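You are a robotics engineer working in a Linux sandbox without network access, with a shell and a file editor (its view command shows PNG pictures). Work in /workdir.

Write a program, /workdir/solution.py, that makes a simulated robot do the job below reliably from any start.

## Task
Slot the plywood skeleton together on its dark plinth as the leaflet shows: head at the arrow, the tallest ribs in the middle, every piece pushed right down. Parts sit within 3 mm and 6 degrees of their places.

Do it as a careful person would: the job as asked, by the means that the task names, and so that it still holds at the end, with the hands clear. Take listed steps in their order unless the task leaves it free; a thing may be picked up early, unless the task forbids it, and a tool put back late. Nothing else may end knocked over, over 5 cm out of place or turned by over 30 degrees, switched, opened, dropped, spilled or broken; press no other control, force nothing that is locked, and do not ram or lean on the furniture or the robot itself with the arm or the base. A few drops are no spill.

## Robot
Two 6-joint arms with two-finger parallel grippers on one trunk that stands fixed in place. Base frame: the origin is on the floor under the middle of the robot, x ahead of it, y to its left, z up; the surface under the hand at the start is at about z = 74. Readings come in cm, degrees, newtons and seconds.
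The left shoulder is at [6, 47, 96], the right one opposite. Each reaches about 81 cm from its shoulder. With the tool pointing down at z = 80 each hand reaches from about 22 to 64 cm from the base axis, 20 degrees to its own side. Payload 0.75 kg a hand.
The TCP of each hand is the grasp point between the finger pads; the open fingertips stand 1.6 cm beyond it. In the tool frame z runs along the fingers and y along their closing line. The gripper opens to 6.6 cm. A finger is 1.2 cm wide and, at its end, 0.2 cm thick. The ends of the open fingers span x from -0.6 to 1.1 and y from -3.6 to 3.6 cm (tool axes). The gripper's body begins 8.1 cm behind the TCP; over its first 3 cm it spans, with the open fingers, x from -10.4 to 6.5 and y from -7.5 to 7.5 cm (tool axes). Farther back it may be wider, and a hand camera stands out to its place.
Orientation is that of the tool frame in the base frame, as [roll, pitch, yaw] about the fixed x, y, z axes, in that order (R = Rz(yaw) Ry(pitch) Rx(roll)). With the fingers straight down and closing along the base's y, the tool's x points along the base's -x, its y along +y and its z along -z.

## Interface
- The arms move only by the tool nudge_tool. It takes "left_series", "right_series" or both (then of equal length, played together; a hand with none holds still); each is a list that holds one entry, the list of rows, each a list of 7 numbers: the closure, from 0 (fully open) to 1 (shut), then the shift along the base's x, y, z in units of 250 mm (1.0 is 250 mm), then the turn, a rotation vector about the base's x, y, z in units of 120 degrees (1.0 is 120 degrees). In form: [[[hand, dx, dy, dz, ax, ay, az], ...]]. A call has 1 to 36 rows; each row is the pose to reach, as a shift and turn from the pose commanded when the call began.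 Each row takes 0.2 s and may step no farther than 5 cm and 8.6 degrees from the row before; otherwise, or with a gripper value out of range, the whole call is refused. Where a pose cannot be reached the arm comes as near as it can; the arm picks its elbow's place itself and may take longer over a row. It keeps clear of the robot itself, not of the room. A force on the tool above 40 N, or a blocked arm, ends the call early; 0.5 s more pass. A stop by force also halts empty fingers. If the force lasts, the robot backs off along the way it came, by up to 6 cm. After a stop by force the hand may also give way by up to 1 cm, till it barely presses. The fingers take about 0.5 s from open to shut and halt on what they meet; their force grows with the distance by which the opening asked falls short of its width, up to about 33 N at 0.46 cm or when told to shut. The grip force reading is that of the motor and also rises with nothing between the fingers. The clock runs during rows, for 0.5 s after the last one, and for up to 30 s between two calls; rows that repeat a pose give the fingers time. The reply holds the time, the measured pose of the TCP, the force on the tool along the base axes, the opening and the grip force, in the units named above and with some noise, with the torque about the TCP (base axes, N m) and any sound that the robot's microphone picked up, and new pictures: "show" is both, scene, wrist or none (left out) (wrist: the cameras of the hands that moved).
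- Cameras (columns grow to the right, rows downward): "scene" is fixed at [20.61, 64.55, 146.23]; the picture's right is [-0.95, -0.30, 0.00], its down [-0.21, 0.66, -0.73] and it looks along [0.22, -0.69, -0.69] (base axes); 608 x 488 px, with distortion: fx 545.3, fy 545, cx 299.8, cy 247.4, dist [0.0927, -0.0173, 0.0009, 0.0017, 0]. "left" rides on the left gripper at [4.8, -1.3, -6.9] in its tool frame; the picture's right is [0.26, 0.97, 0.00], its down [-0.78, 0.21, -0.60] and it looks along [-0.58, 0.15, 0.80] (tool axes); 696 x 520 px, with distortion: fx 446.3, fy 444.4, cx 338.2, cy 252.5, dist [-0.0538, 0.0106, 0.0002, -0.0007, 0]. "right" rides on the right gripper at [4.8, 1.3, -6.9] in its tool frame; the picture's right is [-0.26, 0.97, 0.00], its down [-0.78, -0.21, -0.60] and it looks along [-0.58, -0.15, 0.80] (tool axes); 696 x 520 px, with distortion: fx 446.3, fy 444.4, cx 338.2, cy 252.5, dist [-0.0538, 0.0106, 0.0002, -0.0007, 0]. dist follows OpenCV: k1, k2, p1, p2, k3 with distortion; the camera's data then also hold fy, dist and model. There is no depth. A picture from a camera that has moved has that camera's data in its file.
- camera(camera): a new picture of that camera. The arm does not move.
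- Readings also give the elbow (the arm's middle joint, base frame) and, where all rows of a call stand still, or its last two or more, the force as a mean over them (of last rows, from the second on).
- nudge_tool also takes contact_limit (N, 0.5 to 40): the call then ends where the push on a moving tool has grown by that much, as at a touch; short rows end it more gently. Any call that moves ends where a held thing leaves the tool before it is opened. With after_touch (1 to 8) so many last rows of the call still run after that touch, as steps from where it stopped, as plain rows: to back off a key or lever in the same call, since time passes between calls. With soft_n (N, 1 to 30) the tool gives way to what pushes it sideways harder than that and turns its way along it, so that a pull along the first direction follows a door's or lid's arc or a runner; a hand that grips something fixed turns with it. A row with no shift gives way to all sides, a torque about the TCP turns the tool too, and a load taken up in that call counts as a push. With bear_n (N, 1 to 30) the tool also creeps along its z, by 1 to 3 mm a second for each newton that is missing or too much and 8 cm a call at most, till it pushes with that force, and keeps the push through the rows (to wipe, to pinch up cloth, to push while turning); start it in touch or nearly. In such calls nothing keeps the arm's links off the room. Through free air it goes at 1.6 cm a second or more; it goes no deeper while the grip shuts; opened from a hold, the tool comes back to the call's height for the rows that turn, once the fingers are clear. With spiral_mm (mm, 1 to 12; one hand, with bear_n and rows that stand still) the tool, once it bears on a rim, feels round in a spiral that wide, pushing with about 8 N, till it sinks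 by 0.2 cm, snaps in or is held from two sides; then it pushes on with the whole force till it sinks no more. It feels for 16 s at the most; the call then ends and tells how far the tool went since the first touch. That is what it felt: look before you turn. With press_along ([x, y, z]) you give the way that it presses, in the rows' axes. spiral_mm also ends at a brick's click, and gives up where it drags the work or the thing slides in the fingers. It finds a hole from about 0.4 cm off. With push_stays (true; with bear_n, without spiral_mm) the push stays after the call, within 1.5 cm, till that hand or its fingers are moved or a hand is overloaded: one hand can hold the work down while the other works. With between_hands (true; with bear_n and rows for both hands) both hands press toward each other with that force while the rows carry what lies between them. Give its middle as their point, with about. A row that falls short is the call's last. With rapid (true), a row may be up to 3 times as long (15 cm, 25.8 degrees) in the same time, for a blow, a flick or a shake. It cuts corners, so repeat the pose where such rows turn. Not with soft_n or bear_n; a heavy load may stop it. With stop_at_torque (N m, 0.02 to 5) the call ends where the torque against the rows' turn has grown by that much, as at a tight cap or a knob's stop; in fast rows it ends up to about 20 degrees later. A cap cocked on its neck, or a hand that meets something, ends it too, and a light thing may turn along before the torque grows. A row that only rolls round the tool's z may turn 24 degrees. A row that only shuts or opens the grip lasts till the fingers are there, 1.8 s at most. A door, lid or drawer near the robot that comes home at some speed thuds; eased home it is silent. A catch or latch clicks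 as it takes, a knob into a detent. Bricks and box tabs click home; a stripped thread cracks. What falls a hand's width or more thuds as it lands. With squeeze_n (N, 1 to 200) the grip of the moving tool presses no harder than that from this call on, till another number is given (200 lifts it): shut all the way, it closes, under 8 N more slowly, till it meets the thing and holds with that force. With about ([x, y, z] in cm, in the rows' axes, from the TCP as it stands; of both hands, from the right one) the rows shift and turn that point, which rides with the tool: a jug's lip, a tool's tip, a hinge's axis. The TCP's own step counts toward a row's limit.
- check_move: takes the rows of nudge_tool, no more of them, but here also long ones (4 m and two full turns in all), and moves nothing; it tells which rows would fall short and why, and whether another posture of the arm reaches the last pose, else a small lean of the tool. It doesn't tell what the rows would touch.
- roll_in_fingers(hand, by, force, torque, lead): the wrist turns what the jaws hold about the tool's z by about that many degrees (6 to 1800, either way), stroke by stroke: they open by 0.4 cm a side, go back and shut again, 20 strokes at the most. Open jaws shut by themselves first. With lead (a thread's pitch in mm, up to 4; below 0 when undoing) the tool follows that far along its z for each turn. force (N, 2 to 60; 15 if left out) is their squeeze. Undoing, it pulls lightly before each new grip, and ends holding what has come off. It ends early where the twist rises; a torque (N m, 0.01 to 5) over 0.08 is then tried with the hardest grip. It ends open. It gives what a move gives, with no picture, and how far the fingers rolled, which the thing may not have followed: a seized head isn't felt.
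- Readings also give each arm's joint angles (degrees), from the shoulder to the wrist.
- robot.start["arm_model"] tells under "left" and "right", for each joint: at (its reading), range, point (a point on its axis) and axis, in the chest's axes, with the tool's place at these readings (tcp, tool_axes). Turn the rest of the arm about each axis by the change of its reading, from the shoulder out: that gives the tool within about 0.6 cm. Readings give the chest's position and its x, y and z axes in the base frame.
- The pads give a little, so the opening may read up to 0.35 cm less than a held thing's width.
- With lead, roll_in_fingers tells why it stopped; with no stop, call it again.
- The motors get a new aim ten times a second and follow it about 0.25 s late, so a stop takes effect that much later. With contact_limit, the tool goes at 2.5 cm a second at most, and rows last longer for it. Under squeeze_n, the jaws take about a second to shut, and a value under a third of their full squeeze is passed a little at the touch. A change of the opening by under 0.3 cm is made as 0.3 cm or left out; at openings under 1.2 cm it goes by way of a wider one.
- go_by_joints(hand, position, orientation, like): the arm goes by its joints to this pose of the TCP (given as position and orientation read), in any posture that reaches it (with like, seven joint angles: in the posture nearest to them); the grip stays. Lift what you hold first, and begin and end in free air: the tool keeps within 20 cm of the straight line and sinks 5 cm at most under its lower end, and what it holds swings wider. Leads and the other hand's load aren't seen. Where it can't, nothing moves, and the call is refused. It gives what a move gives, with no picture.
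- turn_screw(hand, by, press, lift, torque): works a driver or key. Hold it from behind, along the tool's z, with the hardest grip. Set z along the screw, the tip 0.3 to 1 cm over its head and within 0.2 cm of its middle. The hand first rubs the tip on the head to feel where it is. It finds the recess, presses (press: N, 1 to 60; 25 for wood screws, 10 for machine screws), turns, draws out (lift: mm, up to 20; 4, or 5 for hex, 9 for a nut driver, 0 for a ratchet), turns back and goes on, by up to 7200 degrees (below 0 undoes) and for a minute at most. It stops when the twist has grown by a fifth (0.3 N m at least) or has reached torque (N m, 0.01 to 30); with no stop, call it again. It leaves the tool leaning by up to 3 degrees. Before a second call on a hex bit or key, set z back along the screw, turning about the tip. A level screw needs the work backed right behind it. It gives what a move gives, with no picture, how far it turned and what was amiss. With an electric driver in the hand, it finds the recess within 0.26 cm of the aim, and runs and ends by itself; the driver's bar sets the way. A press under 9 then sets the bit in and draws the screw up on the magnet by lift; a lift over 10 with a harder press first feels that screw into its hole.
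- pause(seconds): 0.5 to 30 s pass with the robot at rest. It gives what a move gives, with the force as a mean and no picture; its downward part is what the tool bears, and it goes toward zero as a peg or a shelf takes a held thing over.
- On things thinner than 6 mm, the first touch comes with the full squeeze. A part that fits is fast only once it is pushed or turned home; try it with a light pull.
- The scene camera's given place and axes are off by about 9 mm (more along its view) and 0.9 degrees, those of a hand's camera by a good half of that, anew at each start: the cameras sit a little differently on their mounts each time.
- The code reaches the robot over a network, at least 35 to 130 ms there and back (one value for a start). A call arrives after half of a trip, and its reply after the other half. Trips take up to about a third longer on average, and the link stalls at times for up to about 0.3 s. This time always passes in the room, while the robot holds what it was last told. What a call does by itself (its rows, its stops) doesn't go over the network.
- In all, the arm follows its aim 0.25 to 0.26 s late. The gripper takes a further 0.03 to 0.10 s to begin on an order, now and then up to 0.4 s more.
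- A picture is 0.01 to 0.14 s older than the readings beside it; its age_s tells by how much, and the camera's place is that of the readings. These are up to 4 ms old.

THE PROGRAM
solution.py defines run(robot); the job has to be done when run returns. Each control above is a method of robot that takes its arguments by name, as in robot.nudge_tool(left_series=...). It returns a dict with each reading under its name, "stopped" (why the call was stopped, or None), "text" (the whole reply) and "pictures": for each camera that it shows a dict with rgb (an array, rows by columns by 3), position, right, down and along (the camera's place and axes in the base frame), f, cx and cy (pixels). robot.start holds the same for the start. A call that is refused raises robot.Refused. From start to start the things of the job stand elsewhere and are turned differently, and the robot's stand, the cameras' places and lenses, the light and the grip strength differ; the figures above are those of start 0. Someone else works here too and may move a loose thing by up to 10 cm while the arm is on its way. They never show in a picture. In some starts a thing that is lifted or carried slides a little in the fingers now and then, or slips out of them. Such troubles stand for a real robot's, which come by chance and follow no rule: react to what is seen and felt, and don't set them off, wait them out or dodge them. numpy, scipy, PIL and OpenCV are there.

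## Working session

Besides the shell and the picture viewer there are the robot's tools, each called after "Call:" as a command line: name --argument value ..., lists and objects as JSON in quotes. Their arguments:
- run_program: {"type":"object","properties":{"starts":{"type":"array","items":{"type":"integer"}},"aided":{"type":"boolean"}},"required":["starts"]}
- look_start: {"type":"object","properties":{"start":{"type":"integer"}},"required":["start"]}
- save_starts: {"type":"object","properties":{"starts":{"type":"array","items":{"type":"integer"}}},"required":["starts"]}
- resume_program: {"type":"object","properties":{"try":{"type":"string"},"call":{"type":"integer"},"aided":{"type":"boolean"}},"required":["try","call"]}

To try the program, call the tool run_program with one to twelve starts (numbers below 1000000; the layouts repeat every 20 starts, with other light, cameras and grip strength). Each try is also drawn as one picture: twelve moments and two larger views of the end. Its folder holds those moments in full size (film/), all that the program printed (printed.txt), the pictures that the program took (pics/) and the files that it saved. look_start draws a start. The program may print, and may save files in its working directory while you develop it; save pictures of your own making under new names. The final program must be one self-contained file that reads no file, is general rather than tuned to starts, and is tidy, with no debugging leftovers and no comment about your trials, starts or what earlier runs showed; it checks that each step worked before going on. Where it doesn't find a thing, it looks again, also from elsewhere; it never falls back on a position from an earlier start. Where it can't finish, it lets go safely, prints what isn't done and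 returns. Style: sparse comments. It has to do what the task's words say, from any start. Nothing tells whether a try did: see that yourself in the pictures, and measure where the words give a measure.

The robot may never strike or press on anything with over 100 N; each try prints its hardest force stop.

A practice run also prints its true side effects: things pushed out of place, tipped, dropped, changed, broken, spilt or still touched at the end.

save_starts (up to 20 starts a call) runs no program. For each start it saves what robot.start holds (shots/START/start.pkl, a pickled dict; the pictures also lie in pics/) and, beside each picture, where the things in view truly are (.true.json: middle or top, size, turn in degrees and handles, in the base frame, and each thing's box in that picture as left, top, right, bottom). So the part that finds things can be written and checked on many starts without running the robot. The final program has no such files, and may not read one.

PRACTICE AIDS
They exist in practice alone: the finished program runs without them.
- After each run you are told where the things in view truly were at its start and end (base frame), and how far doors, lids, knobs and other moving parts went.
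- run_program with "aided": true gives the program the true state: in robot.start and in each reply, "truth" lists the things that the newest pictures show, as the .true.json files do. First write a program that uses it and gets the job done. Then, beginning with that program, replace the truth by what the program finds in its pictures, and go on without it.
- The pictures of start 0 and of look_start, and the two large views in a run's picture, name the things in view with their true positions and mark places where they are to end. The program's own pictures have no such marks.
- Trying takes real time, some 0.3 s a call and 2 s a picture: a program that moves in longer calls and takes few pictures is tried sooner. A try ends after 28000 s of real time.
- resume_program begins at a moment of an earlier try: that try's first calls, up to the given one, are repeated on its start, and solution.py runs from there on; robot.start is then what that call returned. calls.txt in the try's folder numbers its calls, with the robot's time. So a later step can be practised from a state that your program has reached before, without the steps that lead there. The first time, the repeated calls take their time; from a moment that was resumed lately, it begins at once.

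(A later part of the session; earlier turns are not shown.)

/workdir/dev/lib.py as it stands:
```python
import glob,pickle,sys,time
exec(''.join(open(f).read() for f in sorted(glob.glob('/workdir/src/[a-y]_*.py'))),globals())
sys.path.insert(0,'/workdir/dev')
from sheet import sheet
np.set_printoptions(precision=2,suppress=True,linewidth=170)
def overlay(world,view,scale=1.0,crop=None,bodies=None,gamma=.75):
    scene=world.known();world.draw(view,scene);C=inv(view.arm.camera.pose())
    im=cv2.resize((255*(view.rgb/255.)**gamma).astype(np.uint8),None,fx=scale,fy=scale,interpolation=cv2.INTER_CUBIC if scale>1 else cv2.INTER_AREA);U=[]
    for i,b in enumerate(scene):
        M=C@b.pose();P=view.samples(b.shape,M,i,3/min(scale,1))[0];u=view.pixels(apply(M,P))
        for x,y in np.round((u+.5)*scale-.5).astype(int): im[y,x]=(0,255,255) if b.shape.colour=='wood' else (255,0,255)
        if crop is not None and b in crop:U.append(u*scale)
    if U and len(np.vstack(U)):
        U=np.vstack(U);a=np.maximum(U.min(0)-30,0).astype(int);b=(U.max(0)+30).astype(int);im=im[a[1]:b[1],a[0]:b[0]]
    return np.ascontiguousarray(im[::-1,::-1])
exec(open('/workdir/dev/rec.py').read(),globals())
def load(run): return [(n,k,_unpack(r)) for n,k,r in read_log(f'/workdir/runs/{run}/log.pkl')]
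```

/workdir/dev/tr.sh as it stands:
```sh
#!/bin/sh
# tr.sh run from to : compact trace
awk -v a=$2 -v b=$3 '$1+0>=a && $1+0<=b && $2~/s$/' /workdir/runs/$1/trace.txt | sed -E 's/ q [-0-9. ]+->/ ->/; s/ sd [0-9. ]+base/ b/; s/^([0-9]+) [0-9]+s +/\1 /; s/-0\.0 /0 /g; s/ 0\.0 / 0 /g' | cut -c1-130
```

```bash
cd /workdir; cat src/j_job.py; cat dev/trace.py dev/dump.py dev/state.py dev/blocks.py
```

```text
# ---------------------------------------------------------------- the job

# Places of the left hand for a look over the table, with heading and tilt; the right hand mirrors them.
SURVEY = [((36, 12, 101), -30, -5), ((19, 12, 102), -15, 8), ((19, 32, 102), -15, 8), ((33, 44, 102), -100, 10),
          ((50, 26, 98), -100, 5)]
TRIES = 10


class Job:
    def __init__(self, robot):
        self.world = world = World(robot)
        self.plinth, self.holder = world.add('plinth', plinth()), world.add('holder', holder())
        self.leaflet = world.add('leaflet', leaflet())
        self.racks = [world.add('rack', rack(7)) for _ in range(2)]
        self.steps = leaflet_steps(self.plinth)
        self.places = [place for step in self.steps for place in step]
        self.parts = [world.add(place.name, SHAPES[place.name]) for place in self.places]
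        self.spine = next(part for part in self.parts if part.name == 'backbone')
        self.random = np.random.default_rng(0)
        for arm in world.arms:
            world.look(arm, robot.start['pictures'][arm.side])

    def loose(self):
        return [part for part in self.parts if all(place.part is not part for place in self.places)]

    def due(self):
        """The free places of the leaflet's first unfinished step."""
        return next(filter(None, ([place for place in step if not place.part] for step in self.steps)), [])

    def grooves(self, part):
        return free_grooves(part, [self.holder] if part is self.spine else self.racks)

    def look_from(self, arm, poses, stray):
        views = []
        park(self.world.other(arm))
        for T in poses:
            T = moved(T, self.random.uniform(-1, 1, 6) * (4, 6, 1, 0, 0, 15) * stray)
            if arm.reach(T) is not None:
                travel(arm, T)
                arm.open()
                views.append(self.world.look(arm))
        return views

    def look_round(self, stray):
        return [view for arm in self.world.arms for view in self.look_from(
            arm, [hand_at((x, y * arm.sign, z), yaw * arm.sign, tilt) for (x, y, z), yaw, tilt in SURVEY], stray)]

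    def look_along(self, body, stray):
        T = body.pose()
        arm = min(self.world.arms, key=lambda arm: arm.stretch(T))
        poses = [looking_at(arm, apply(T, (0, end * body.shape.width / 4, 3)), heading(T) + way * 60, 58, 29)
                 for way, end in ((1, 1), (1, -1), (-1, -1), (-1, 1))]
        return self.look_from(arm, poses, stray / 2)

    def take_stock(self, stray):
        """Finds out where everything is."""
        world, loose = self.world, self.loose()
        views = self.look_round(stray)
        for part in loose:
            part.parent = None
        if not (still_there(world, views, self.plinth) or find_plinth(world, views, self.plinth)):
            raise Trouble('the plinth was not found')
        for body in self.racks:
            body.parent = body.parent if still_there(world, views, body) else None
        if not all(body.parent or find_rack(world, views, body) for body in self.racks):
            raise Trouble('a rack was not found')
        if self.spine in loose:
            self.spine.attach(self.holder, shift(z=self.holder.shape.floor), IN_GROOVE)
            if not confirm(world, views, self.holder, holder_places(world, views), [self.spine]):
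                self.spine.parent = None
        if not self.leaflet.parent:
            confirm(world, views, self.leaflet, leaflet_places(world, views), [self.leaflet])
        refit(world, views, [body for body in world.known() if body is not self.leaflet])
        self.check(views)
        racked = [part for part in self.loose() if not part.parent and part is not self.spine]
        if racked:
            views += [view for body in self.racks[::-1] for view in self.look_along(body, stray)]
            name_parts(world, views, self.racks, racked)
        for part in self.loose():
            if not part.parent:
                raise Trouble(f'the {part.name} was not found')

    def check(self, views):
        """Gives the places whose pieces do not sit, and vacates those that bear nothing."""
        filled = [place for place in self.places if place.part]
        for place in filled:
            place.part.loosen(SEATED, pose(place.seat))
        gone = refit(self.world, views, self.plinth.family())
        faults = [place for place in filled if place.part in gone or not place.takes(place.part)]
        for place in faults[::-1]:
            if not any(other.part and place in other.supports for other in self.places):
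                part = place.part
                place.vacate()
                part.parent = None if part in gone else part.parent
        return faults

    def stow(self):
        """Empties the hands: what they hold goes back into a groove, or else onto the table."""
        for arm in self.world.arms:
            if not arm.load() and not arm.opening:
                arm.jaws(arm.gap + 1)
        for arm in self.world.arms:
            if part := arm.load():
                try:
                    arm.jaws(0)
                    move = best_move(arm, part, None, self.grooves(part), [Grip(inv(part.local()), arm.gap, 0)])
                    if move:
                        Fitting(move).run()
                except Trouble as trouble:
                    print(f'Trouble while putting back: {trouble}.')
            if arm.load():
                lay_down(arm)

    def build(self):
        while places := self.due():
            parts = [part for part in self.loose() if part.name == places[0].name]
            for move in plan(self.world, parts, places, self.racks):
                pick(move)
                Fitting(move).run()

    def inspect(self):
        views = []
        for arm in self.world.arms:
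            park(self.world.other(arm))
            poses = []
            for x in (-11, 11):
                frame = self.plinth.pose() @ shift(x, 0, 7) @ turn(z=90)
                poses.append(vantage(arm, frame, [self.plinth.family()], unlike=poses))
            views += self.look_from(arm, poses, 0)
        return self.check(views)

    def work(self):
        """Gives what is left undone."""
        for attempt in range(TRIES):
            try:
                self.stow()
                self.take_stock(attempt > 0)
                self.build()
                faults = self.inspect()
                if not self.due():
                    return [f'the {place.name} does not sit right' for place in faults]
            except Trouble as trouble:
                print(f'Trouble: {trouble}.')
        return [f'the {place.name} is not in its place' for place in self.places if not place.part] or ['the last check']

    def leave(self):
        for step in (self.stow, *(lambda arm=arm: park(arm) for arm in self.world.arms)):
            try:
                step()
            except Trouble as trouble:
                print(f'Trouble while leaving: {trouble}.')


def run(robot):
    job = Job(robot)
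    undone = job.work()
    job.leave()
    print('Not done: ' + '; '.join(undone) + '.' if undone else 'The skeleton is complete.')


# ---- dev tracing
LOG = open('trace.txt', 'w', buffering=1) if os.getcwd() != '/workdir' else open('/workdir/tmp/trace.txt', 'w', buffering=1)
SEE = 'see' if os.getcwd() != '/workdir' else '/workdir/tmp/see'
os.makedirs(SEE, exist_ok=True)
_sf = open('states.pkl' if os.getcwd() != '/workdir' else os.devnull, 'wb')
class Dbg: move = None; n = 0; job = None; skip = 0; tries = []; hook = None
def F(v, k=2): return ' '.join('%.*f' % (k, x) for x in np.ravel(v))
def E6(e): return F(e[:3] * 10, 1) + ' |' + F(e[3:], 1)
def note(*a):
    w = Dbg.job.world
    LOG.write(' '.join(map(str, ('%d %.0fs' % (len(w.robot.log) - 1, w.reply['time_s']), *a))) + '\n')
_print = print
def print(*a):
    _print(len(Dbg.job.world.robot.log) - 1, *a); note('PRINT', *a)
    if sys.exc_info()[0]: traceback.print_exc(file=LOG)
def _overlay(world, view, point=None):
    scene = world.known(); world.draw(view, scene); C = inv(view.arm.camera.pose())
    im = (255 * (view.rgb / 255.) ** .75).astype(np.uint8)
    for i, b in enumerate(scene):
        M = C @ b.pose(); P = view.samples(b.shape, M, i, 5)[0]
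        for x, y in np.round(view.pixels(apply(M, P))).astype(int): im[y, x] = (0, 255, 255) if b.shape.colour == 'wood' else (255, 0, 255)
    return im[::-1, ::-1, ::-1]
def wrap(cls, name=None):
    def deco(f):
        if name is None: old = globals()[cls]; globals()[cls] = lambda *a, **k: f(old, *a, **k)
        else: old = getattr(cls, name); setattr(cls, name, lambda *a, **k: f(old, *a, **k))
    return deco
AB = lambda n: {'tallest rib': 'A', 'tall rib': 'B', 'short rib': 'C', 'shortest rib': 'D'}.get(n, n[0])
def show(m):
    L = m.grip.held
    return '%s %s w%.1f(%.1f,%.1f)t%.0f c%.1f' % (m.part.name, m.arm.side[0].upper(), m.grip.width, L[0, 3], L[2, 3], np.arccos(-L[2, 2]) / RAD, m.cost)
def _doubt(w, part, base, seat):
    H = adjoint(shift(*-seat)) @ w.relative(part, base); return np.sqrt(np.diag(H @ w.P @ H.T))
@wrap(Job, '__init__')
def _(old, job, robot):
    Dbg.job = job; old(job, robot)
    if RESUME:
        S = [s for s in read_states(RESUME[0]) if s['n'] == RESUME[1] and s['tag'] != 'see'][0]
        _restore(job, S, robot.now); Dbg.skip = 2 * (S['tag'] == 'plan')
@wrap('see')
def _(old, arm, base, *more):
    job = Dbg.job; _dump(job, _sf, 'see'); s = old(arm, base, *more); m = Dbg.move; n = len(job.world.robot.log) - 1
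    cv2.imwrite('%s/%04d.jpg' % (SEE, n), _overlay(job.world, arm.view), [1, 88])
    e = ''
    if m and m.place and base is m.place.base and (m.part.root() is base or m.part.parent is m.arm): e = ' err ' + E6(m.place.error(m.part)) + (' sunk %.1f' % (10 * (inv(m.place.pose()) @ base.pose() @ m.place.nominal)[2, 3]) if m.place.overhangs else '') + ' sd ' + F(_doubt(job.world, m.part, base, m.place.seat)[:3] * 10, 1) + ' base ' + F(base.local()[:2, 3]) + ' %.1f' % heading(base.local())
    note(' see', arm.side[0], ''.join('-' if v is None else 'X' if v == 0 else str(min(int(v * 10), 9)) for v in s.values()) + e)
    return s
@wrap('pick')
def _(old, m, *a):
    Dbg.move = None; note('PICK', show(m)); old(m, *a); note(' gap %.2f' % m.arm.gap, E6(untwist(m.part.local() @ m.grip.held)))
    if Dbg.hook: Dbg.hook(m)
@wrap('plan')
def _(old, *a): Dbg.move = None; _dump(Dbg.job, _sf, 'plan'); return old(*a)
@wrap(Job, 'stow')
def _(old, job):
    if Dbg.skip: Dbg.skip -= 1; return
    Dbg.move = None; _dump(job, _sf, 'stow'); note('STOW'); old(job)
@wrap(Job, 'take_stock')
def _(old, job, stray):
    if Dbg.skip: Dbg.skip -= 1; return
    Dbg.move = None; _dump(job, _sf, 'stock'); note('STOCK'); old(job, stray)
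    note(' racks', [''.join(AB(p.name) + ('' if p.name[:2] != 'sk' else '+-'[int((job.plinth.pose()[:3, 1] @ p.pose()[:3, 0]) < 0)]) for p in sorted((p for p in job.parts if p.parent is r), key=lambda p: abs(p.pose()[1, 3] - job.plinth.pose()[1, 3]))) for r in job.racks], [a.mount_found for a in job.world.arms])
@wrap('name_parts')
def _(old, world, views, racks, parts):
    _dump(Dbg.job, _sf, 'name'); votes, table = old(world, views, racks, parts); names = np.array([p.name for p in parts])
    r, c = linear_sum_assignment(-votes.T); base = votes.T[r, c].sum(); m = []
    for g, k in zip(r, c):
        V = votes.copy(); V[names == names[k], g] = -999; a, b = linear_sum_assignment(-V.T); m.append(base - V.T[a, b].sum())
    note(' names views', len(views), 'margin', np.sort(m)[:3].astype(int), 'least', np.sort(votes.T[r, c])[:3].astype(int))
@wrap(Job, 'check')
def _(old, job, views):
    _dump(job, _sf, 'check'); f = old(job, views); P = [p for p in job.places if p.part]
    if P:
        E = np.array([untwist(about(-p.seat, inv(job.plinth.pose() @ p.nominal) @ p.part.pose())) for p in P]); note('CHECK faults', [p.name for p in f], 'worst', E6(abs(E).max(0)), 'at', abs(E).argmax(0))
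        for i, v in enumerate(recalled(job.world, views)): cv2.imwrite('%s/%04d.jpg' % (SEE, 9000 + i), _overlay(job.world, v), [1, 88])
    return f
@wrap(Fitting, 'run')
def _(old, f):
    m = Dbg.move = f.move; note('PUT', m.place.base.name, F(m.place.nominal[:2, 3], 1)); Dbg.tries.append([AB(m.part.name), 0]); old(f)
@wrap(Fitting, 'hover')
def _(old, f): Dbg.tries[-1][1] += 1; old(f)
@wrap(Arm, 'glide')
def _(old, arm, path, *a, **k):
    old(arm, path, *a, **k); m = Dbg.move
    if m and m.place and m.arm is arm and m.part.parent is arm:
        note('  mv%d lag %s q %s -> %s' % (len(path), F(offset(arm.hand(path[-1])[0], arm.pose())[:3] * 10, 1), F(arm.q - path[-1], 1), E6(m.place.error(m.part))))
@wrap('vantage')
def _(old, arm, frame, *a, **k):
    T = old(arm, frame, *a, **k); C = T @ arm.camera.local(); d = frame[:3, 3] - C[:3, 3]
    note(' vantage yaw %.0f dip %.0f dist %.0f' % (np.arctan2(d[1], d[0]) / RAD, -np.arcsin(d[2] / norm(d)) / RAD, norm(d))); return T
_run = run
def run(robot):
    t = time.time(); now = robot.start
    robot = Recorder(robot, *(REPLAY or (RESUME and (f'/workdir/runs/{RESUME[0]}/log.pkl', RESUME[1]))))
    if RESUME:
        for e in robot.old[1:]: robot.log.append(e)
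        robot.now = next(e[2] for e in robot.old[::-1] if 'left_position' in e[2])
    try: _run(robot)
    except Exception: _print(traceback.format_exc().splitlines()[-1]); traceback.print_exc(file=LOG)
    finally: _print('real %.0f cpu %.0f' % (time.time() - t, time.process_time()), ' '.join('%s%d' % tuple(x) for x in Dbg.tries))
import sys
REPLAY = RESUME = ()

ARMSTATE = ('aim', 'lag', 'lag_doubt', 'opening', 'mount_found', 'q')
def _every(job): w = job.world; return w.bodies + [w.table] + w.arms + [a.camera for a in w.arms]
def _dump(job, f, tag):
    w = job.world; every = _every(job); m = Dbg.move
    pickle.dump(dict(n=len(w.robot.log) - 1, tag=tag, x=w.x, P=w.P if tag != 'see' else w.P.astype(np.float32),
                     links=[(None if b.parent is None else every.index(b.parent), b.base, len(getattr(b.shape, 'grooves', []))) for b in w.bodies],
                     seated=[None if p.part is None else w.bodies.index(p.part) for p in job.places], arms=[{k: getattr(a, k) for k in ARMSTATE} for a in w.arms],
                     move=m and (w.bodies.index(m.part), m.arm.side)), f); f.flush()
def read_states(run):
    out = []
    with open(f'/workdir/runs/{run}/states.pkl', 'rb') as f:
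        try:
            while True: out.append(pickle.load(f))
        except EOFError: return out
def _restore(job, S, reply):
    w = job.world; every = _every(job)
    for b, (par, base, g) in zip(w.bodies, S['links']):
        b.parent, b.base = None if par is None else every[par], base
        if b.name == 'rack': b.shape = rack(g)
    for a, d in zip(w.arms, S['arms']): a.__dict__.update(d)
    w.read(reply)
    w.x = S['x'].copy(); P = S['P'].astype(float); e, V = np.linalg.eigh((P + P.T) / 2); w.P = (V * np.maximum(e, 0)) @ V.T
    for p, i in zip(job.places, S['seated']): p.part = None if i is None else w.bodies[i]
    job.held = S['move'] and w.bodies[S['move'][0]]
exec(open('/workdir/dev/lib.py').read(),globals())
exec(open('/workdir/dev/dump.py').read(),globals())
_cache={}
def state(run,n,tag=None):
    """job as dumped after call n (tag see/plan/stow/...); with the view of call n+1 if that is a picture"""
    if run not in _cache: _cache[run]=read_log(f'/workdir/runs/{run}/log.pkl'),read_states(run)
    log,S=_cache[run];S=[s for s in S if s['n']<=n and tag in (None,s['tag'])][-1];n=S['n']
    class Rb: start=_unpack(log[0][2])
    job=Job(Rb);w=job.world;job.log=log;job.n=n
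    _restore(job,S,next(e[2] for e in log[n::-1] if 'left_position' in e[2]))
    if n+1<len(log) and log[n+1][0]=='camera':
        side=log[n+1][1]['camera'];return job,w.look(w.arms[side=='right'],_unpack(log[n+1][2])['pictures'][side])
    return job,None
def views_of(job,a,b):
    """the pictures of calls a..b"""
    w=job.world;out=[];now=w.reply
    for i in range(a,min(b+1,len(job.log))):
        if job.log[i][0]=='camera':
            w.read(next(e[2] for e in job.log[i::-1] if 'left_position' in e[2]));side=job.log[i][1]['camera']
            out.append(w.look(w.arms[side=='right'],_unpack(job.log[i][2])['pictures'][side]));out[-1].n=i
    w.read(now);return out
import re,sys,glob
import numpy as np
ok=[];n=0
for f in sorted(glob.glob('runs/%s*/trace.txt'%sys.argv[1])):
    L=open(f).read().split('\n');name='';att=[]
    ev=[]
    for l in L:
        m=re.match(r'(\d+) \d+s +(.*)',l)
        if not m: continue
        t=m.group(2)
        if t.startswith('PICK'): name=t[5:];ev=[];blocked=False
        if t.startswith('PUT'): slot='plinth' in t and 'legs' not in name;ev=[];n+=slot
        v=re.search(r'(?:->|err) (\S+) (\S+) (\S+) \|(\S+) (\S+) (\S+)',t)
        if v and slot and t[:2] in('mv','se'):
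            e=[float(x) for x in v.groups()];ev.append((int(m.group(1)),t[:3],e))
            if t[:2]=='mv' and len(ev)>3 and e[2]>22 and ev[-2][2][2]<16 and ev[-2][1]=='see':
                print(f.split('/')[1][4:],name[:24],' ; '.join('%d %s %.1f %.1f %.0f'%(k,s[:1],*x[:3]) for k,s,x in ev[-7:-1] if x[2]<23))
print(n)
```

```bash
cd /workdir; python dev/blocks.py 023; dev/tr.sh 023_start20 205 262
```

```text
start16 shortest rib L w0.6(1.5, 440 m -1.1 0.7 16 ; 441 s -1.1 -0.3 17 ; 442 m -1.1 0.1 16 ; 443 m -0.2 0.5 16 ; 444 m 0.4 -0.7 10 ; 445 s 0.2 0.9 11
start17 tall rib R w1.4(0.0,9.1) 234 s 1.5 -0.5 17 ; 235 m 0.7 -0.9 15 ; 236 m -0.7 0.1 15 ; 237 m 0.3 -0.9 15 ; 238 m 1.1 2.8 9 ; 239 s 0.2 -2.3 10
start19 short rib L w1.4(0.0,7.3 285 m 0.4 -2.1 18 ; 286 s 0.1 -1.8 19 ; 287 m -0.1 -0.3 16 ; 288 m 0.8 -5.7 10 ; 289 s -0.0 -2.2 10
start20 tall rib R w1.4(0.0,9.1) 217 s -0.3 1.6 18 ; 218 m 0.2 1.4 16 ; 219 m -0.5 1.6 15 ; 220 m -0.7 0.2 15 ; 221 m 0.5 4.9 9 ; 222 s 0.1 2.9 10
start20 tall rib R w1.4(0.0,9.1) 233 s 0.3 0.9 18 ; 234 m -0.2 2.4 17 ; 235 m -0.2 2.2 17 ; 236 m -0.3 2.0 17 ; 237 m 1.4 5.0 9 ; 238 s 0.3 3.3 9
start20 short rib R w1.4(0.0,7.3 304 m 0.2 1.3 17 ; 305 s 0.0 1.3 17 ; 306 m 0.1 0.6 16 ; 307 m 1.4 4.4 9 ; 308 s 0.2 2.3 10
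start20 short rib R w1.4(0.0,7.3 322 m 0.5 1.3 16 ; 323 s 0.1 2.6 17 ; 324 m 0.5 0.3 15 ; 325 m 0.9 4.0 10 ; 326 s 0.1 5.9 11
start20 skull half L w0.6(-1.3,2 580 s 0.2 1.0 18 ; 581 m -0.2 0.5 16 ; 583 m 0.2 1.9 10 ; 584 s 0.8 1.8 11 ; 585 m -1.1 2.5 7 ; 586 s -0.2 1.9 11
start20 skull half L w0.6(-1.3,2 597 s 1.7 0.5 17 ; 598 m -0.0 -0.1 16 ; 600 m 0.7 1.8 9 ; 601 s 1.2 2.3 10 ; 602 m 0.1 1.4 8 ; 603 s 2.9 2.3 11
start21 short rib R w1.4(0.0,7.3 260 m 2.0 1.3 18 ; 261 s 1.8 0.0 18 ; 262 m -0.4 -0.6 15 ; 263 m -0.3 -0.2 15 ; 264 m 2.6 3.0 9 ; 265 s 0.4 2.3 10
start21 neck crosspiece R w5.0(0 497 m 0.7 1.6 10 ; 498 s 0.1 2.6 10 ; 499 m -0.0 2.2 9 ; 500 s 0.1 2.5 10 ; 501 m -0.3 2.1 5 ; 502 s 0.1 3.4 10
start23 short rib R w1.4(0.0,7.3 309 s 0.2 3.0 19 ; 310 m 0.7 3.2 18 ; 311 m -0.0 2.5 16 ; 312 m 0.2 2.4 19 ; 313 m 0.8 6.4 10 ; 314 s 0.3 4.6 10
start23 short rib R w1.4(0.0,7.3 328 m 0.6 3.3 21 ; 329 s 0.2 4.2 21 ; 330 m 0.1 1.2 17 ; 331 m 0.1 0.7 17 ; 332 m 0.9 4.9 10 ; 333 s 0.4 3.4 12
start23 skull half L w0.6(-1.3,2 557 m 0.4 1.0 18 ; 558 s 0.4 0.2 17 ; 560 m 1.0 1.7 8 ; 561 s -0.2 0.4 11
93
206 mv14 lag -2.4 -4.6 -0.6 -> -2.3 -5.6 42.6 |-0.8 0.4 0.2
206 vantage yaw -34 dip 28 dist 27
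209 see r 98-9-99 err -2.3 -4.2 42.1 |-0.5 0.6 0.5 b 47.22 -6.22 -96.3
210 see l 9899899 err -2.4 -4.0 41.8 |-0.5 0.4 0.5 b 47.25 -6.22 -96.4
211 mv2 lag 2.4 1.6 3.3 -> 2.7 2.3 35.9 |0.5 -0.5 -0.0
212 see r 98-9899 err 2.7 2.2 35.8 |0.5 -0.5 -0.1 b 47.25 -6.22 -96.4
213 see l 9898899 err 2.6 2.2 35.5 |0.5 -0.6 -0.1 b 47.25 -6.22 -96.4
214 mv1 lag 0.7 0.6 1.0 -> 0.7 0.8 33.1 |0.1 -0.1 -0.1
215 mv1 lag 0.3 0.4 0.6 -> 0.1 0.5 32.6 |0.1 0.1 -0.2
216 mv4 lag 0 1.8 1.2 -> -0.2 2.0 18.3 |0.3 0.1 0.1
217 see l 9899899 err -0.3 1.6 17.7 |0.1 0 -0.2 b 47.28 -6.21 -96.4
218 mv1 lag 0.3 1.3 0 -> 0.2 1.4 16.0 |0.1 0 -0.3
219 mv1 lag -0.2 1.4 -1.1 -> -0.5 1.6 14.9 |0.2 0.1 -0.2
220 mv1 lag -0.5 0.4 -1.0 -> -0.7 0.2 15.0 |-0.1 0.2 -0.2
221 mv5 lag 0.8 4.1 7.7 -> 0.5 4.9 8.8 |0.8 -0.3 -0.1
222 see l 988X899 err 0.1 2.9 9.9 |0.0 0 -0.4 b 47.29 -6.21 -96.4
224 mv5 lag 0.1 1.4 -2.6 -> -0.5 4.9 30.5 |0.1 0.4 -0.4
224 vantage yaw -74 dip 28 dist 27
226 see r 98-97X9 err 0.4 5.0 33.5 |0.6 0.3 0.1 b 47.26 -6.15 -96.5
227 see l 9998996 err 0.9 5.5 33.0 |0.5 0.5 -0.1 b 47.26 -6.29 -96.3
228 mv1 lag -0.5 2.1 -2.0 -> -1.0 2.5 30.6 |0.4 0.2 0.0
229 see r 97-9-X9 err -1.4 2.1 30.2 |0.5 0 0.1 b 47.26 -6.29 -96.3
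230 see l 9998997 err -0.8 2.3 30.3 |0.4 0.2 0.1 b 47.24 -6.29 -96.3
231 mv1 lag 0.5 0.1 0 -> 0.7 0 32.0 |-0.2 -0.2 0.1
232 mv4 lag 0.2 1.0 1.4 -> 0.2 1.2 18.4 |0.1 -0.1 -0.2
233 see l 9998998 err 0.3 0.9 18.2 |-0.4 0.1 -1.9 b 47.23 -6.27 -96.3
234 mv1 lag 0 2.4 1.2 -> -0.2 2.4 17.2 |-0.1 -0.2 -0.1
235 mv1 lag -0.1 2.3 0.9 -> -0.2 2.2 16.9 |-0.1 -0.2 -0.1
236 mv1 lag -0.2 2.1 1.0 -> -0.3 2.0 17.0 |-0.1 -0.2 -0.1
237 mv6 lag 1.5 4.1 7.6 -> 1.4 5.0 8.7 |0.7 -0.5 -0.4
238 see l 9997998 err 0.3 3.3 9.4 |0.5 0.1 -1.0 b 47.26 -6.17 -96.3
240 mv5 lag 0 0.2 -1.8 -> -0.4 1.9 31.3 |-0.2 0.5 -1.1
241 mv1 lag -0.8 1.9 -0.5 -> -1.2 1.8 32.0 |0 0.1 -0.3
242 see r 96-8-X8 err -1.6 1.1 31.6 |0.4 -0.3 2.3 b 47.27 -6.19 -96.3
243 see l 9X8X996 err -1.0 1.6 31.1 |0.3 -0.2 2.1 b 47.25 -6.24 -96.3
244 mv1 lag 0.7 -0.1 1.8 -> 0.8 0 33.8 |0.0 -0.2 0.2
245 mv1 lag 1.2 0.3 1.7 -> 1.5 0.6 33.8 |0.1 -0.4 -0.1
246 mv1 lag -1.1 0.1 -0.6 -> -1.4 0 31.4 |0 0.3 -0.1
247 mv1 lag 0.4 0.1 0 -> 0.4 -0.1 32.1 |-0.3 0 0.0
248 mv4 lag 0.3 1.0 1.0 -> 0.2 1.0 18.1 |-0.1 0 0.2
249 see l 9898897 err 0.4 2.9 18.6 |-0.3 0.2 -1.6 b 47.23 -6.24 -96.3
250 mv1 lag -0.1 0.7 -1.1 -> -0.3 -1.5 14.9 |-0.2 0.1 -0.2
251 mv5 lag 0.1 1.2 0.2 -> -0.2 -0.7 1.2 |0.0 0.1 -0.1
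252 see l 9999998 err 0.8 -3.9 0.1 |-1.7 -0.5 -0.9 b 47.25 -6.21 -96.2
253 mv3 lag 0.9 0.1 1.5 -> 1.1 0.2 -1.4 |0 -0.2 -0.1
256 see l 9998898 err -0.1 0 0.2 |-0.7 0 0.4 b 47.26 -6.22 -96.3
256 PICK tall rib R w1.4(0.0,9.1)t20 c0.8
260 see r 99-9-98
```

```bash
cd /workdir; cat dev/glides.py; cat tmp/g1.py tmp/g2.py tmp/g3.py; ls tmp/gl; grep -n "^21[4-9]\|^22[01]\|^23[2-7] " runs/023_start20/trace.txt
```

```text
# replays a run's own solution.py and saves every glide
import sys,os,pickle
run_=sys.argv[1]
src=open(f'/workdir/runs/{run_}/solution.py').read().split('\nARMSTATE')[0]
exec(src)
G=[]
_g=Arm.glide;_p=Arm.play
def play(arm,aims,**k):
    e=dict(side=arm.side,q0=arm.q.copy(),aim0=arm.aim.copy(),aims=np.array(aims),n=len(arm.world.robot.log),load=arm.load() and arm.load().name,lag=arm.lag.copy(),t0=arm.world.reply['time_s'],fr=arm.friction(aims[-1]),**getattr(arm,'ctx',{}))
    arm.ctx={}
    try:_p(arm,aims,**k)
    finally:
        e.update(q1=arm.q.copy(),t1=arm.world.reply['time_s'],force=arm.force);T,axes,piv=arm.chain(arm.q);e['J']=np.cross(axes,(T@TIPS)[:3,3]-piv).T*RAD;e['stretch']=norm(piv[4]-piv[1]);G.append(e)
def glide(arm,path,free=True):
    f=sys._getframe(1);names=[]
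    while f and len(names)<5:names.append(f.f_code.co_name);f=f.f_back
    arm.ctx=dict(path=np.array(path),free=free,by=names);_g(arm,path,free)
Arm.play=play;Arm.glide=glide
r=Recorder(None,f'/workdir/runs/{run_}/log.pkl')
try: run(r)
except SystemExit as e: print(e)
pickle.dump(G,open(f'/workdir/tmp/gl/{run_}.pkl','wb'));print(run_,len(G))
import pickle,glob,numpy as np
np.set_printoptions(precision=2,suppress=True,linewidth=190)
G=[]
for f in sorted(glob.glob('tmp/gl/*.pkl')):
    for e in pickle.load(open(f,'rb')): e['run']=f[-11:-4];G.append(e)
M=[e for e in G if 'path' in e]
for e in M:
    e['err']=e['q1']-e['path'][-1];e['lagxyz']=e['J']@e['err']*10;e['kind']='/'.join(n for n in e['by'] if n not in('follow','move','<lambda>','_'))[:40]
if __name__=='__main__':
  from collections import defaultdict
  K=defaultdict(list)
  for e in M: K['/'.join(e['kind'].split('/')[:2])+('' if e['free'] else ' nf')].append(e)
  for k,v in K.items():
    L=np.array([e['lagxyz'] for e in v]);E=np.array([e['err'] for e in v])
    rad=np.array([-np.cross([0,0,1],e['J'][:,0])/np.linalg.norm(e['J'][:,0]) for e in v]);tan=np.cross([0,0,1],rad)
    R=np.c_[(L*rad).sum(1),(L*tan).sum(1),L[:,2]]
    print('%-32s'%k,len(v),'mean r,t,z',np.median(R,0),'mad',1.48*np.median(abs(R-np.median(R,0)),0),'q med',np.median(E,0),'mad',1.48*np.median(abs(E-np.median(E,0)),0))
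__name__='x';exec(open('tmp/g1.py').read())
def rtz(e):
    rad=-np.cross([0,0,1],e['J'][:,0])/np.linalg.norm(e['J'][:,0]);tan=np.cross([0,0,1],rad);L=e['lagxyz'];return np.array([L@rad,L@tan,L[2]])
S=[e for e in M if e['kind'].startswith(('into_slot','settle/settle','hover'))]
for lo,hi in ((0,48),(48,52),(52,55),(55,57),(57,58.5),(58.5,62)):
    for k in ('into_slot','settle/settle'):
        v=np.array([rtz(e) for e in S if lo<e['stretch']<=hi and e['kind'].startswith(k)])
        if len(v): print(lo,hi,k,len(v),'mean',v.mean(0),'sd',v.std(0),'90%',np.percentile(abs(v),90,axis=0))
# sequence for start 20
for e in M:
    if e['run']=='start20' and 573<=e['n']<=624 and e['side']=='left':
        d=e['path'][-1]-e['q0'];print(e['n'],e['kind'][:9],len(e['aims']),'d',d[:5],'aim-goal',(e['aims'][-1]-e['path'][-1])[:5],'err',e['err'][:5],rtz(e))
print(e['J'],e['fr'])
__name__='x';exec(open('tmp/g1.py').read())
def rtz(e):
    rad=-np.cross([0,0,1],e['J'][:,0])/np.linalg.norm(e['J'][:,0]);tan=np.cross([0,0,1],rad);L=e['lagxyz'];return np.array([L@rad,L@tan,L[2]])
X=[];Y=[];seq=[];Q=[];QX=[]
for e in M:
    if e['kind'].startswith('hover'): seq=[]
    if e['kind'].startswith(('into_slot','settle/settle')) and not e['free'] and e['stretch']<58.5:
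        dz=(e['J']@(e['path'][-1]-e['q0']))[2]
        if e['kind'].startswith('into_slot') and seq and rtz(e)[2]<5:
            down=[s for s in seq if s['kind'].startswith('into_slot')]
            X.append([rtz(down[-1]),np.mean([rtz(s) for s in seq],0),np.mean([rtz(s) for s in down],0)]);Y.append(rtz(e))
            Q.append(e['err']);QX.append(np.mean([s['err'] for s in seq],0))
        seq.append(e)
X=np.array(X);Y=np.array(Y);print(len(Y),Y.std(0))
for k in range(3):
  for j in range(3):
    a=(X[:,k,j]@Y[:,j])/(X[:,k,j]@X[:,k,j]);print(k,j,'gain %.2f'%a,'rms %.2f -> %.2f'%(np.sqrt(np.mean(Y[:,j]**2)),np.sqrt(np.mean((Y[:,j]-a*X[:,k,j])**2))))
Q=np.array(Q);QX=np.array(QX);a=(Q*QX).sum(0)/(QX**2).sum(0);print(a,Q.std(0),(Q-a*QX).std(0))
# residual against own step and direction, small moves
S=[e for e in M if e['kind'].startswith(('into_slot','settle/settle','hover')) and e['stretch']<58.5 and abs(rtz(e)[2])<5]
D=np.array([e['path'][-1]-e['q0'] for e in S]);E=np.array([e['err'] for e in S])
for j in range(6):
    print(j,' '.join('%s:%d %.2f/%.2f'%(hi,m.sum(),np.mean((E[:,j]*np.sign(D[:,j]))[m]),np.std((E[:,j]*np.sign(D[:,j]))[m])) for lo,hi in ((0,.045),(.045,.1),(.1,.2),(.2,.4),(.4,.8),(.8,1.6),(1.6,20)) if (m:=(abs(D[:,j])>lo)&(abs(D[:,j])<=hi)).sum()>3))
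print(np.corrcoef(E.T))
023_start16.pkl
023_start17.pkl
023_start18.pkl
023_start19.pkl
023_start20.pkl
023_start21.pkl
023_start23.pkl
137:214 380s   mv1 lag 0.7 0.6 1.0 q -0.0 0.0 -0.2 0.0 0.0 0.1 -> 0.7 0.8 33.1 |0.1 -0.1 -0.1
138:215 380s   mv1 lag 0.3 0.4 0.6 q -0.0 0.1 -0.3 0.1 0.2 0.2 -> 0.1 0.5 32.6 |0.1 0.1 -0.2
139:216 382s   mv4 lag 0.0 1.8 1.2 q 0.1 0.1 -0.4 0.3 0.1 -0.1 -> -0.2 2.0 18.3 |0.3 0.1 0.1
140:217 382s  see l 9899899 err -0.3 1.6 17.7 |0.1 0.0 -0.2 sd 0.6 0.3 0.4 base 47.28 -6.21 -96.4
141:218 384s   mv1 lag 0.3 1.3 -0.0 q 0.1 0.2 -0.3 0.0 0.0 0.4 -> 0.2 1.4 16.0 |0.1 0.0 -0.3
142:219 385s   mv1 lag -0.2 1.4 -1.1 q 0.1 0.2 -0.0 0.2 -0.2 0.2 -> -0.5 1.6 14.9 |0.2 0.1 -0.2
143:220 386s   mv1 lag -0.5 0.4 -1.0 q 0.1 0.1 -0.1 -0.0 0.1 0.3 -> -0.7 0.2 15.0 |-0.1 0.2 -0.2
144:221 388s   mv5 lag 0.8 4.1 7.7 q 0.2 -0.3 -0.8 0.3 0.3 0.2 -> 0.5 4.9 8.8 |0.8 -0.3 -0.1
154:232 405s   mv4 lag 0.2 1.0 1.4 q 0.1 -0.0 -0.2 -0.1 0.0 0.3 -> 0.2 1.2 18.4 |0.1 -0.1 -0.2
155:233 405s  see l 9998998 err 0.3 0.9 18.2 |-0.4 0.1 -1.9 sd 0.3 0.8 0.4 base 47.23 -6.27 -96.3
156:234 406s   mv1 lag -0.0 2.4 1.2 q 0.3 0.2 -0.6 -0.3 0.2 0.5 -> -0.2 2.4 17.2 |-0.1 -0.2 -0.1
157:235 407s   mv1 lag -0.1 2.3 0.9 q 0.3 0.2 -0.5 -0.3 0.2 0.5 -> -0.2 2.2 16.9 |-0.1 -0.2 -0.1
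158:236 408s   mv1 lag -0.2 2.1 1.0 q 0.3 0.1 -0.5 -0.3 0.2 0.5 -> -0.3 2.0 17.0 |-0.1 -0.2 -0.1
159:237 411s   mv6 lag 1.5 4.1 7.6 q 0.2 -0.3 -0.9 -0.0 0.2 0.7 -> 1.4 5.0 8.7 |0.7 -0.5 -0.4
```

```bash
cd /workdir; cat dev/raw.py dev/lib.py dev/rec.py dev/cs.py dev/tr.sh dev/synth.py; python dev/raw.py 023_start20 214 222
```

```text
import pickle,sys
import numpy as np
exec(open('/workdir/dev/rec.py').read());L=read_log('/workdir/runs/%s/log.pkl'%sys.argv[1])
for i in range(int(sys.argv[2]),min(int(sys.argv[3])+1,len(L))):
    n,k,r=L[i]
    if n!='nudge_tool':continue
    s='left' if 'left_series' in k else 'right';rows=k[s+'_series'][0]
    print(i,r['time_s'],s[0],len(rows),'c%.2f'%rows[-1][0],r[s+'_position'],'F',r[s+'_contact_force'],'gap',r[s+'_finger_gap'],r[s+'_grasp_force'],(r['stopped'] or '')[:60],[l for l in r['text'].split('\n') if 'sound' in l or 'heard' in l])
import glob,pickle,sys,time
exec(''.join(open(f).read() for f in sorted(glob.glob('/workdir/src/[a-y]_*.py'))),globals())
sys.path.insert(0,'/workdir/dev')
from sheet import sheet
np.set_printoptions(precision=2,suppress=True,linewidth=170)
def overlay(world,view,scale=1.0,crop=None,bodies=None,gamma=.75):
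    scene=world.known();world.draw(view,scene);C=inv(view.arm.camera.pose())
    im=cv2.resize((255*(view.rgb/255.)**gamma).astype(np.uint8),None,fx=scale,fy=scale,interpolation=cv2.INTER_CUBIC if scale>1 else cv2.INTER_AREA);U=[]
    for i,b in enumerate(scene):
        M=C@b.pose();P=view.samples(b.shape,M,i,3/min(scale,1))[0];u=view.pixels(apply(M,P))
        for x,y in np.round((u+.5)*scale-.5).astype(int): im[y,x]=(0,255,255) if b.shape.colour=='wood' else (255,0,255)
        if crop is not None and b in crop:U.append(u*scale)
    if U and len(np.vstack(U)):
        U=np.vstack(U);a=np.maximum(U.min(0)-30,0).astype(int);b=(U.max(0)+30).astype(int);im=im[a[1]:b[1],a[0]:b[0]]
    return np.ascontiguousarray(im[::-1,::-1])
exec(open('/workdir/dev/rec.py').read(),globals())
def load(run): return [(n,k,_unpack(r)) for n,k,r in read_log(f'/workdir/runs/{run}/log.pkl')]


# ---- dev only
import pickle, time, os, traceback
np.set_printoptions(precision=2, suppress=True, linewidth=170)
def _pack(r):
    r = dict(r)
    r['pictures'] = {k: dict(p, rgb=cv2.imencode('.png', p['rgb'], [cv2.IMWRITE_PNG_COMPRESSION, 1])[1]) for k, p in r.get('pictures', {}).items()}
    return r
def _unpack(r):
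    r = dict(r)
    r['pictures'] = {k: dict(p, rgb=cv2.imdecode(p['rgb'], 1)) for k, p in r.get('pictures', {}).items()}
    return r
def read_log(path):
    out = []
    with open(path, 'rb') as f:
        try:
            while True:
                x = pickle.load(f); out += x if isinstance(x, list) else [x]
        except EOFError: return out
class Log(list):
    def append(s, e):
        if not hasattr(s, 'f'): s.f = open('log.pkl' if os.getcwd() != '/workdir' else os.devnull, 'wb')
        pickle.dump(e, s.f); s.f.flush(); list.append(s, None)
class Recorder:
    def __init__(s, robot, replay=None, upto=None):
        s.robot, s.log, s.old = robot, Log(), []
        s.Refused = getattr(robot, 'Refused', KeyError)
        if replay:
            s.old = read_log(replay)[:None if upto is None else upto + 1]
        s.start = _unpack(s.old[0][2]) if s.old else robot.start
        s.log.append(('start', {}, _pack(s.start)))
    def __getattr__(s, name):
        def call(**kw):
            n = len(s.log)
            if n < len(s.old):
                if s.old[n][0] != name or set(s.old[n][1]) != set(kw): raise SystemExit('replay differs at %d: %s %s' % (n, name, list(kw)))
                s.log.append(s.old[n]); return _unpack(s.old[n][2])
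            if s.robot is None: raise SystemExit('replay ended')
            r = getattr(s.robot, name)(**kw); s.log.append((name, kw, _pack(r))); return r
        return call
    def save(s): pass
# contact sheet of see-overlays: cs.py run scale cols n1 n2 ...
import sys,cv2,numpy as np,glob
sys.path.insert(0,'/workdir/dev');from sheet import sheet
ims=[]
for a in sys.argv[3:]:
    if '_' in a or a=='tmp': run=a;continue
    n,*c=a.split(':');im=cv2.imread(('/workdir/tmp/see/%04d.jpg'%int(n)) if run=='tmp' else '/workdir/runs/%s/see/%04d.jpg'%(run,int(n)))[...,::-1].copy()
    if c: x,y,z=map(float,c);w,h=int(696/z),int(520/z);x=int(np.clip(x-w/2,0,696-w));y=int(np.clip(y-h/2,0,520-h));im=cv2.resize(im[y:y+h,x:x+w],(696,520),interpolation=cv2.INTER_CUBIC)
    cv2.putText(im,n,(5,25),0,.9,(255,255,0),2);ims.append(im)
sheet(ims,'/workdir/tmp/a.png',int(sys.argv[2]),float(sys.argv[1]))
#!/bin/sh
# tr.sh run from to : compact trace
awk -v a=$2 -v b=$3 '$1+0>=a && $1+0<=b && $2~/s$/' /workdir/runs/$1/trace.txt | sed -E 's/ q [-0-9. ]+->/ ->/; s/ sd [0-9. ]+base/ b/; s/^([0-9]+) [0-9]+s +/\1 /; s/-0\.0 /0 /g; s/ 0\.0 / 0 /g' | cut -c1-130
exec(open('/workdir/dev/lib.py').read())
import json
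ORDER=[['pair of legs','shortest rib','tall rib','short rib','skull half','shortest rib','tail bone','tallest rib'],['pair of legs','neck crosspiece','tallest rib','tail bone','short rib','tall rib','skull half']]
def synth(n):
    class Rb: start=pickle.load(open(f'/workdir/shots/{n}/start.pkl','rb'))
    w=World(Rb);T={}
    for f in glob.glob(f'/workdir/shots/{n}/pics/*.true.json'):
        d=json.load(open(f))
        for t in (d if isinstance(d,list) else d.get('things',d.get('truth'))): T[(t['name'],tuple(t['centre']))]=t
    T=list(T.values());get=lambda n:[t for t in T if t['name']==n];Z=np.full(6,.01)
    on=lambda t,yaw:shift(*t['centre'][:2])@turn(z=yaw)
    t=get('dark plinth')[0];pl=w.add('plinth',plinth()).attach(w.table,on(t,t['yaw']),Z)
    t=get('backbone')[0];ho=w.add('holder',holder()).attach(w.table,on(t,t['yaw'])@shift(-1.2),Z);parts=[w.add('backbone',SHAPES['backbone']).attach(ho,shift(z=1.2),Z)]
    w.add('leaflet',leaflet()).attach(w.table,ho.local()@shift(0,4.5)@turn(z=90),Z)
    racks=[]
    for t,names,s in zip(sorted(get('pair of legs'),key=lambda t:-t['centre'][1]),ORDER,(1,-1)):
        r=w.add('rack',rack(len(names))).attach(w.table,on(t,t['yaw']+90)@shift(0,s*(len(names)-1)*1.8),Z);racks.append(r)
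        for nm,y in zip(names,r.shape.grooves[::s]): parts.append(w.add(nm,SHAPES[nm]).attach(r,shift(1.15*(nm=='skull half'),y,.5),Z))
    for a in w.arms: w.look(a,Rb.start['pictures'][a.side])
    return w,pl,racks,parts
def show(m):
    L=m.grip.local;return '%s%s(%.0f,%.1f)t%.0f%s=%.1f'%(m.arm.side[0].upper(),'e' if m.grip.width>.7 else 'f',L[0,3],L[2,3],np.arccos(-L[2,2])/RAD,'l%.0f'%(np.arcsin(L[1,2])/RAD) if abs(L[1,2])>.01 and m.grip.width<.7 else '',m.cost)
if __name__=='__main__':
  for n in map(int,sys.argv[1:]):
    w,pl,racks,parts=synth(n);out=[];t0=time.time()
    for step in leaflet_steps(pl):
        while free:=[p for p in step if not p.part]:
            cand=[p for p in parts if p.name==free[0].name and p.root() is not pl]
            try: ms=plan(w,cand,free,racks)
            except Trouble as e: out.append('FAIL');m=Move(None,cand[0],None,free[0],None,0)
            else: out.append('>'.join(map(show,ms)));m=ms[-1]
            m.place.part=m.part.attach(pl,m.place.nominal,np.full(6,.01))
    print(n,'%.0fs'%(time.time()-t0),' '.join(out),flush=True)
214 379.5 r 1 c1.00 [47.14, -8.98, 92.9] F [-0.2, -2.3, 2.6] gap 1.21 29.9  []
215 380.5 r 1 c1.00 [47.1, -8.99, 92.86] F [7.5, 5.5, 2.7] gap 1.21 29.7  []
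216 382.2 r 5 c1.00 [47.11, -8.87, 91.42] F [3.3, 1.5, 4.7] gap 1.21 29.8  []
218 383.9 r 1 c1.00 [47.16, -8.9, 91.25] F [3.5, 2.2, -4.4] gap 1.21 29.5  []
219 385.0 r 1 c1.00 [47.11, -8.89, 91.15] F [17.4, 13.9, 0.1] gap 1.21 30.3  []
220 386.0 r 1 c1.00 [47.08, -8.98, 91.15] F [-0.2, -0.6, -6.5] gap 1.21 30.3  []
221 387.9 r 6 c1.00 [47.22, -8.66, 90.53] F [5.6, 3.6, 12.4] gap 1.22 29.9  []
```

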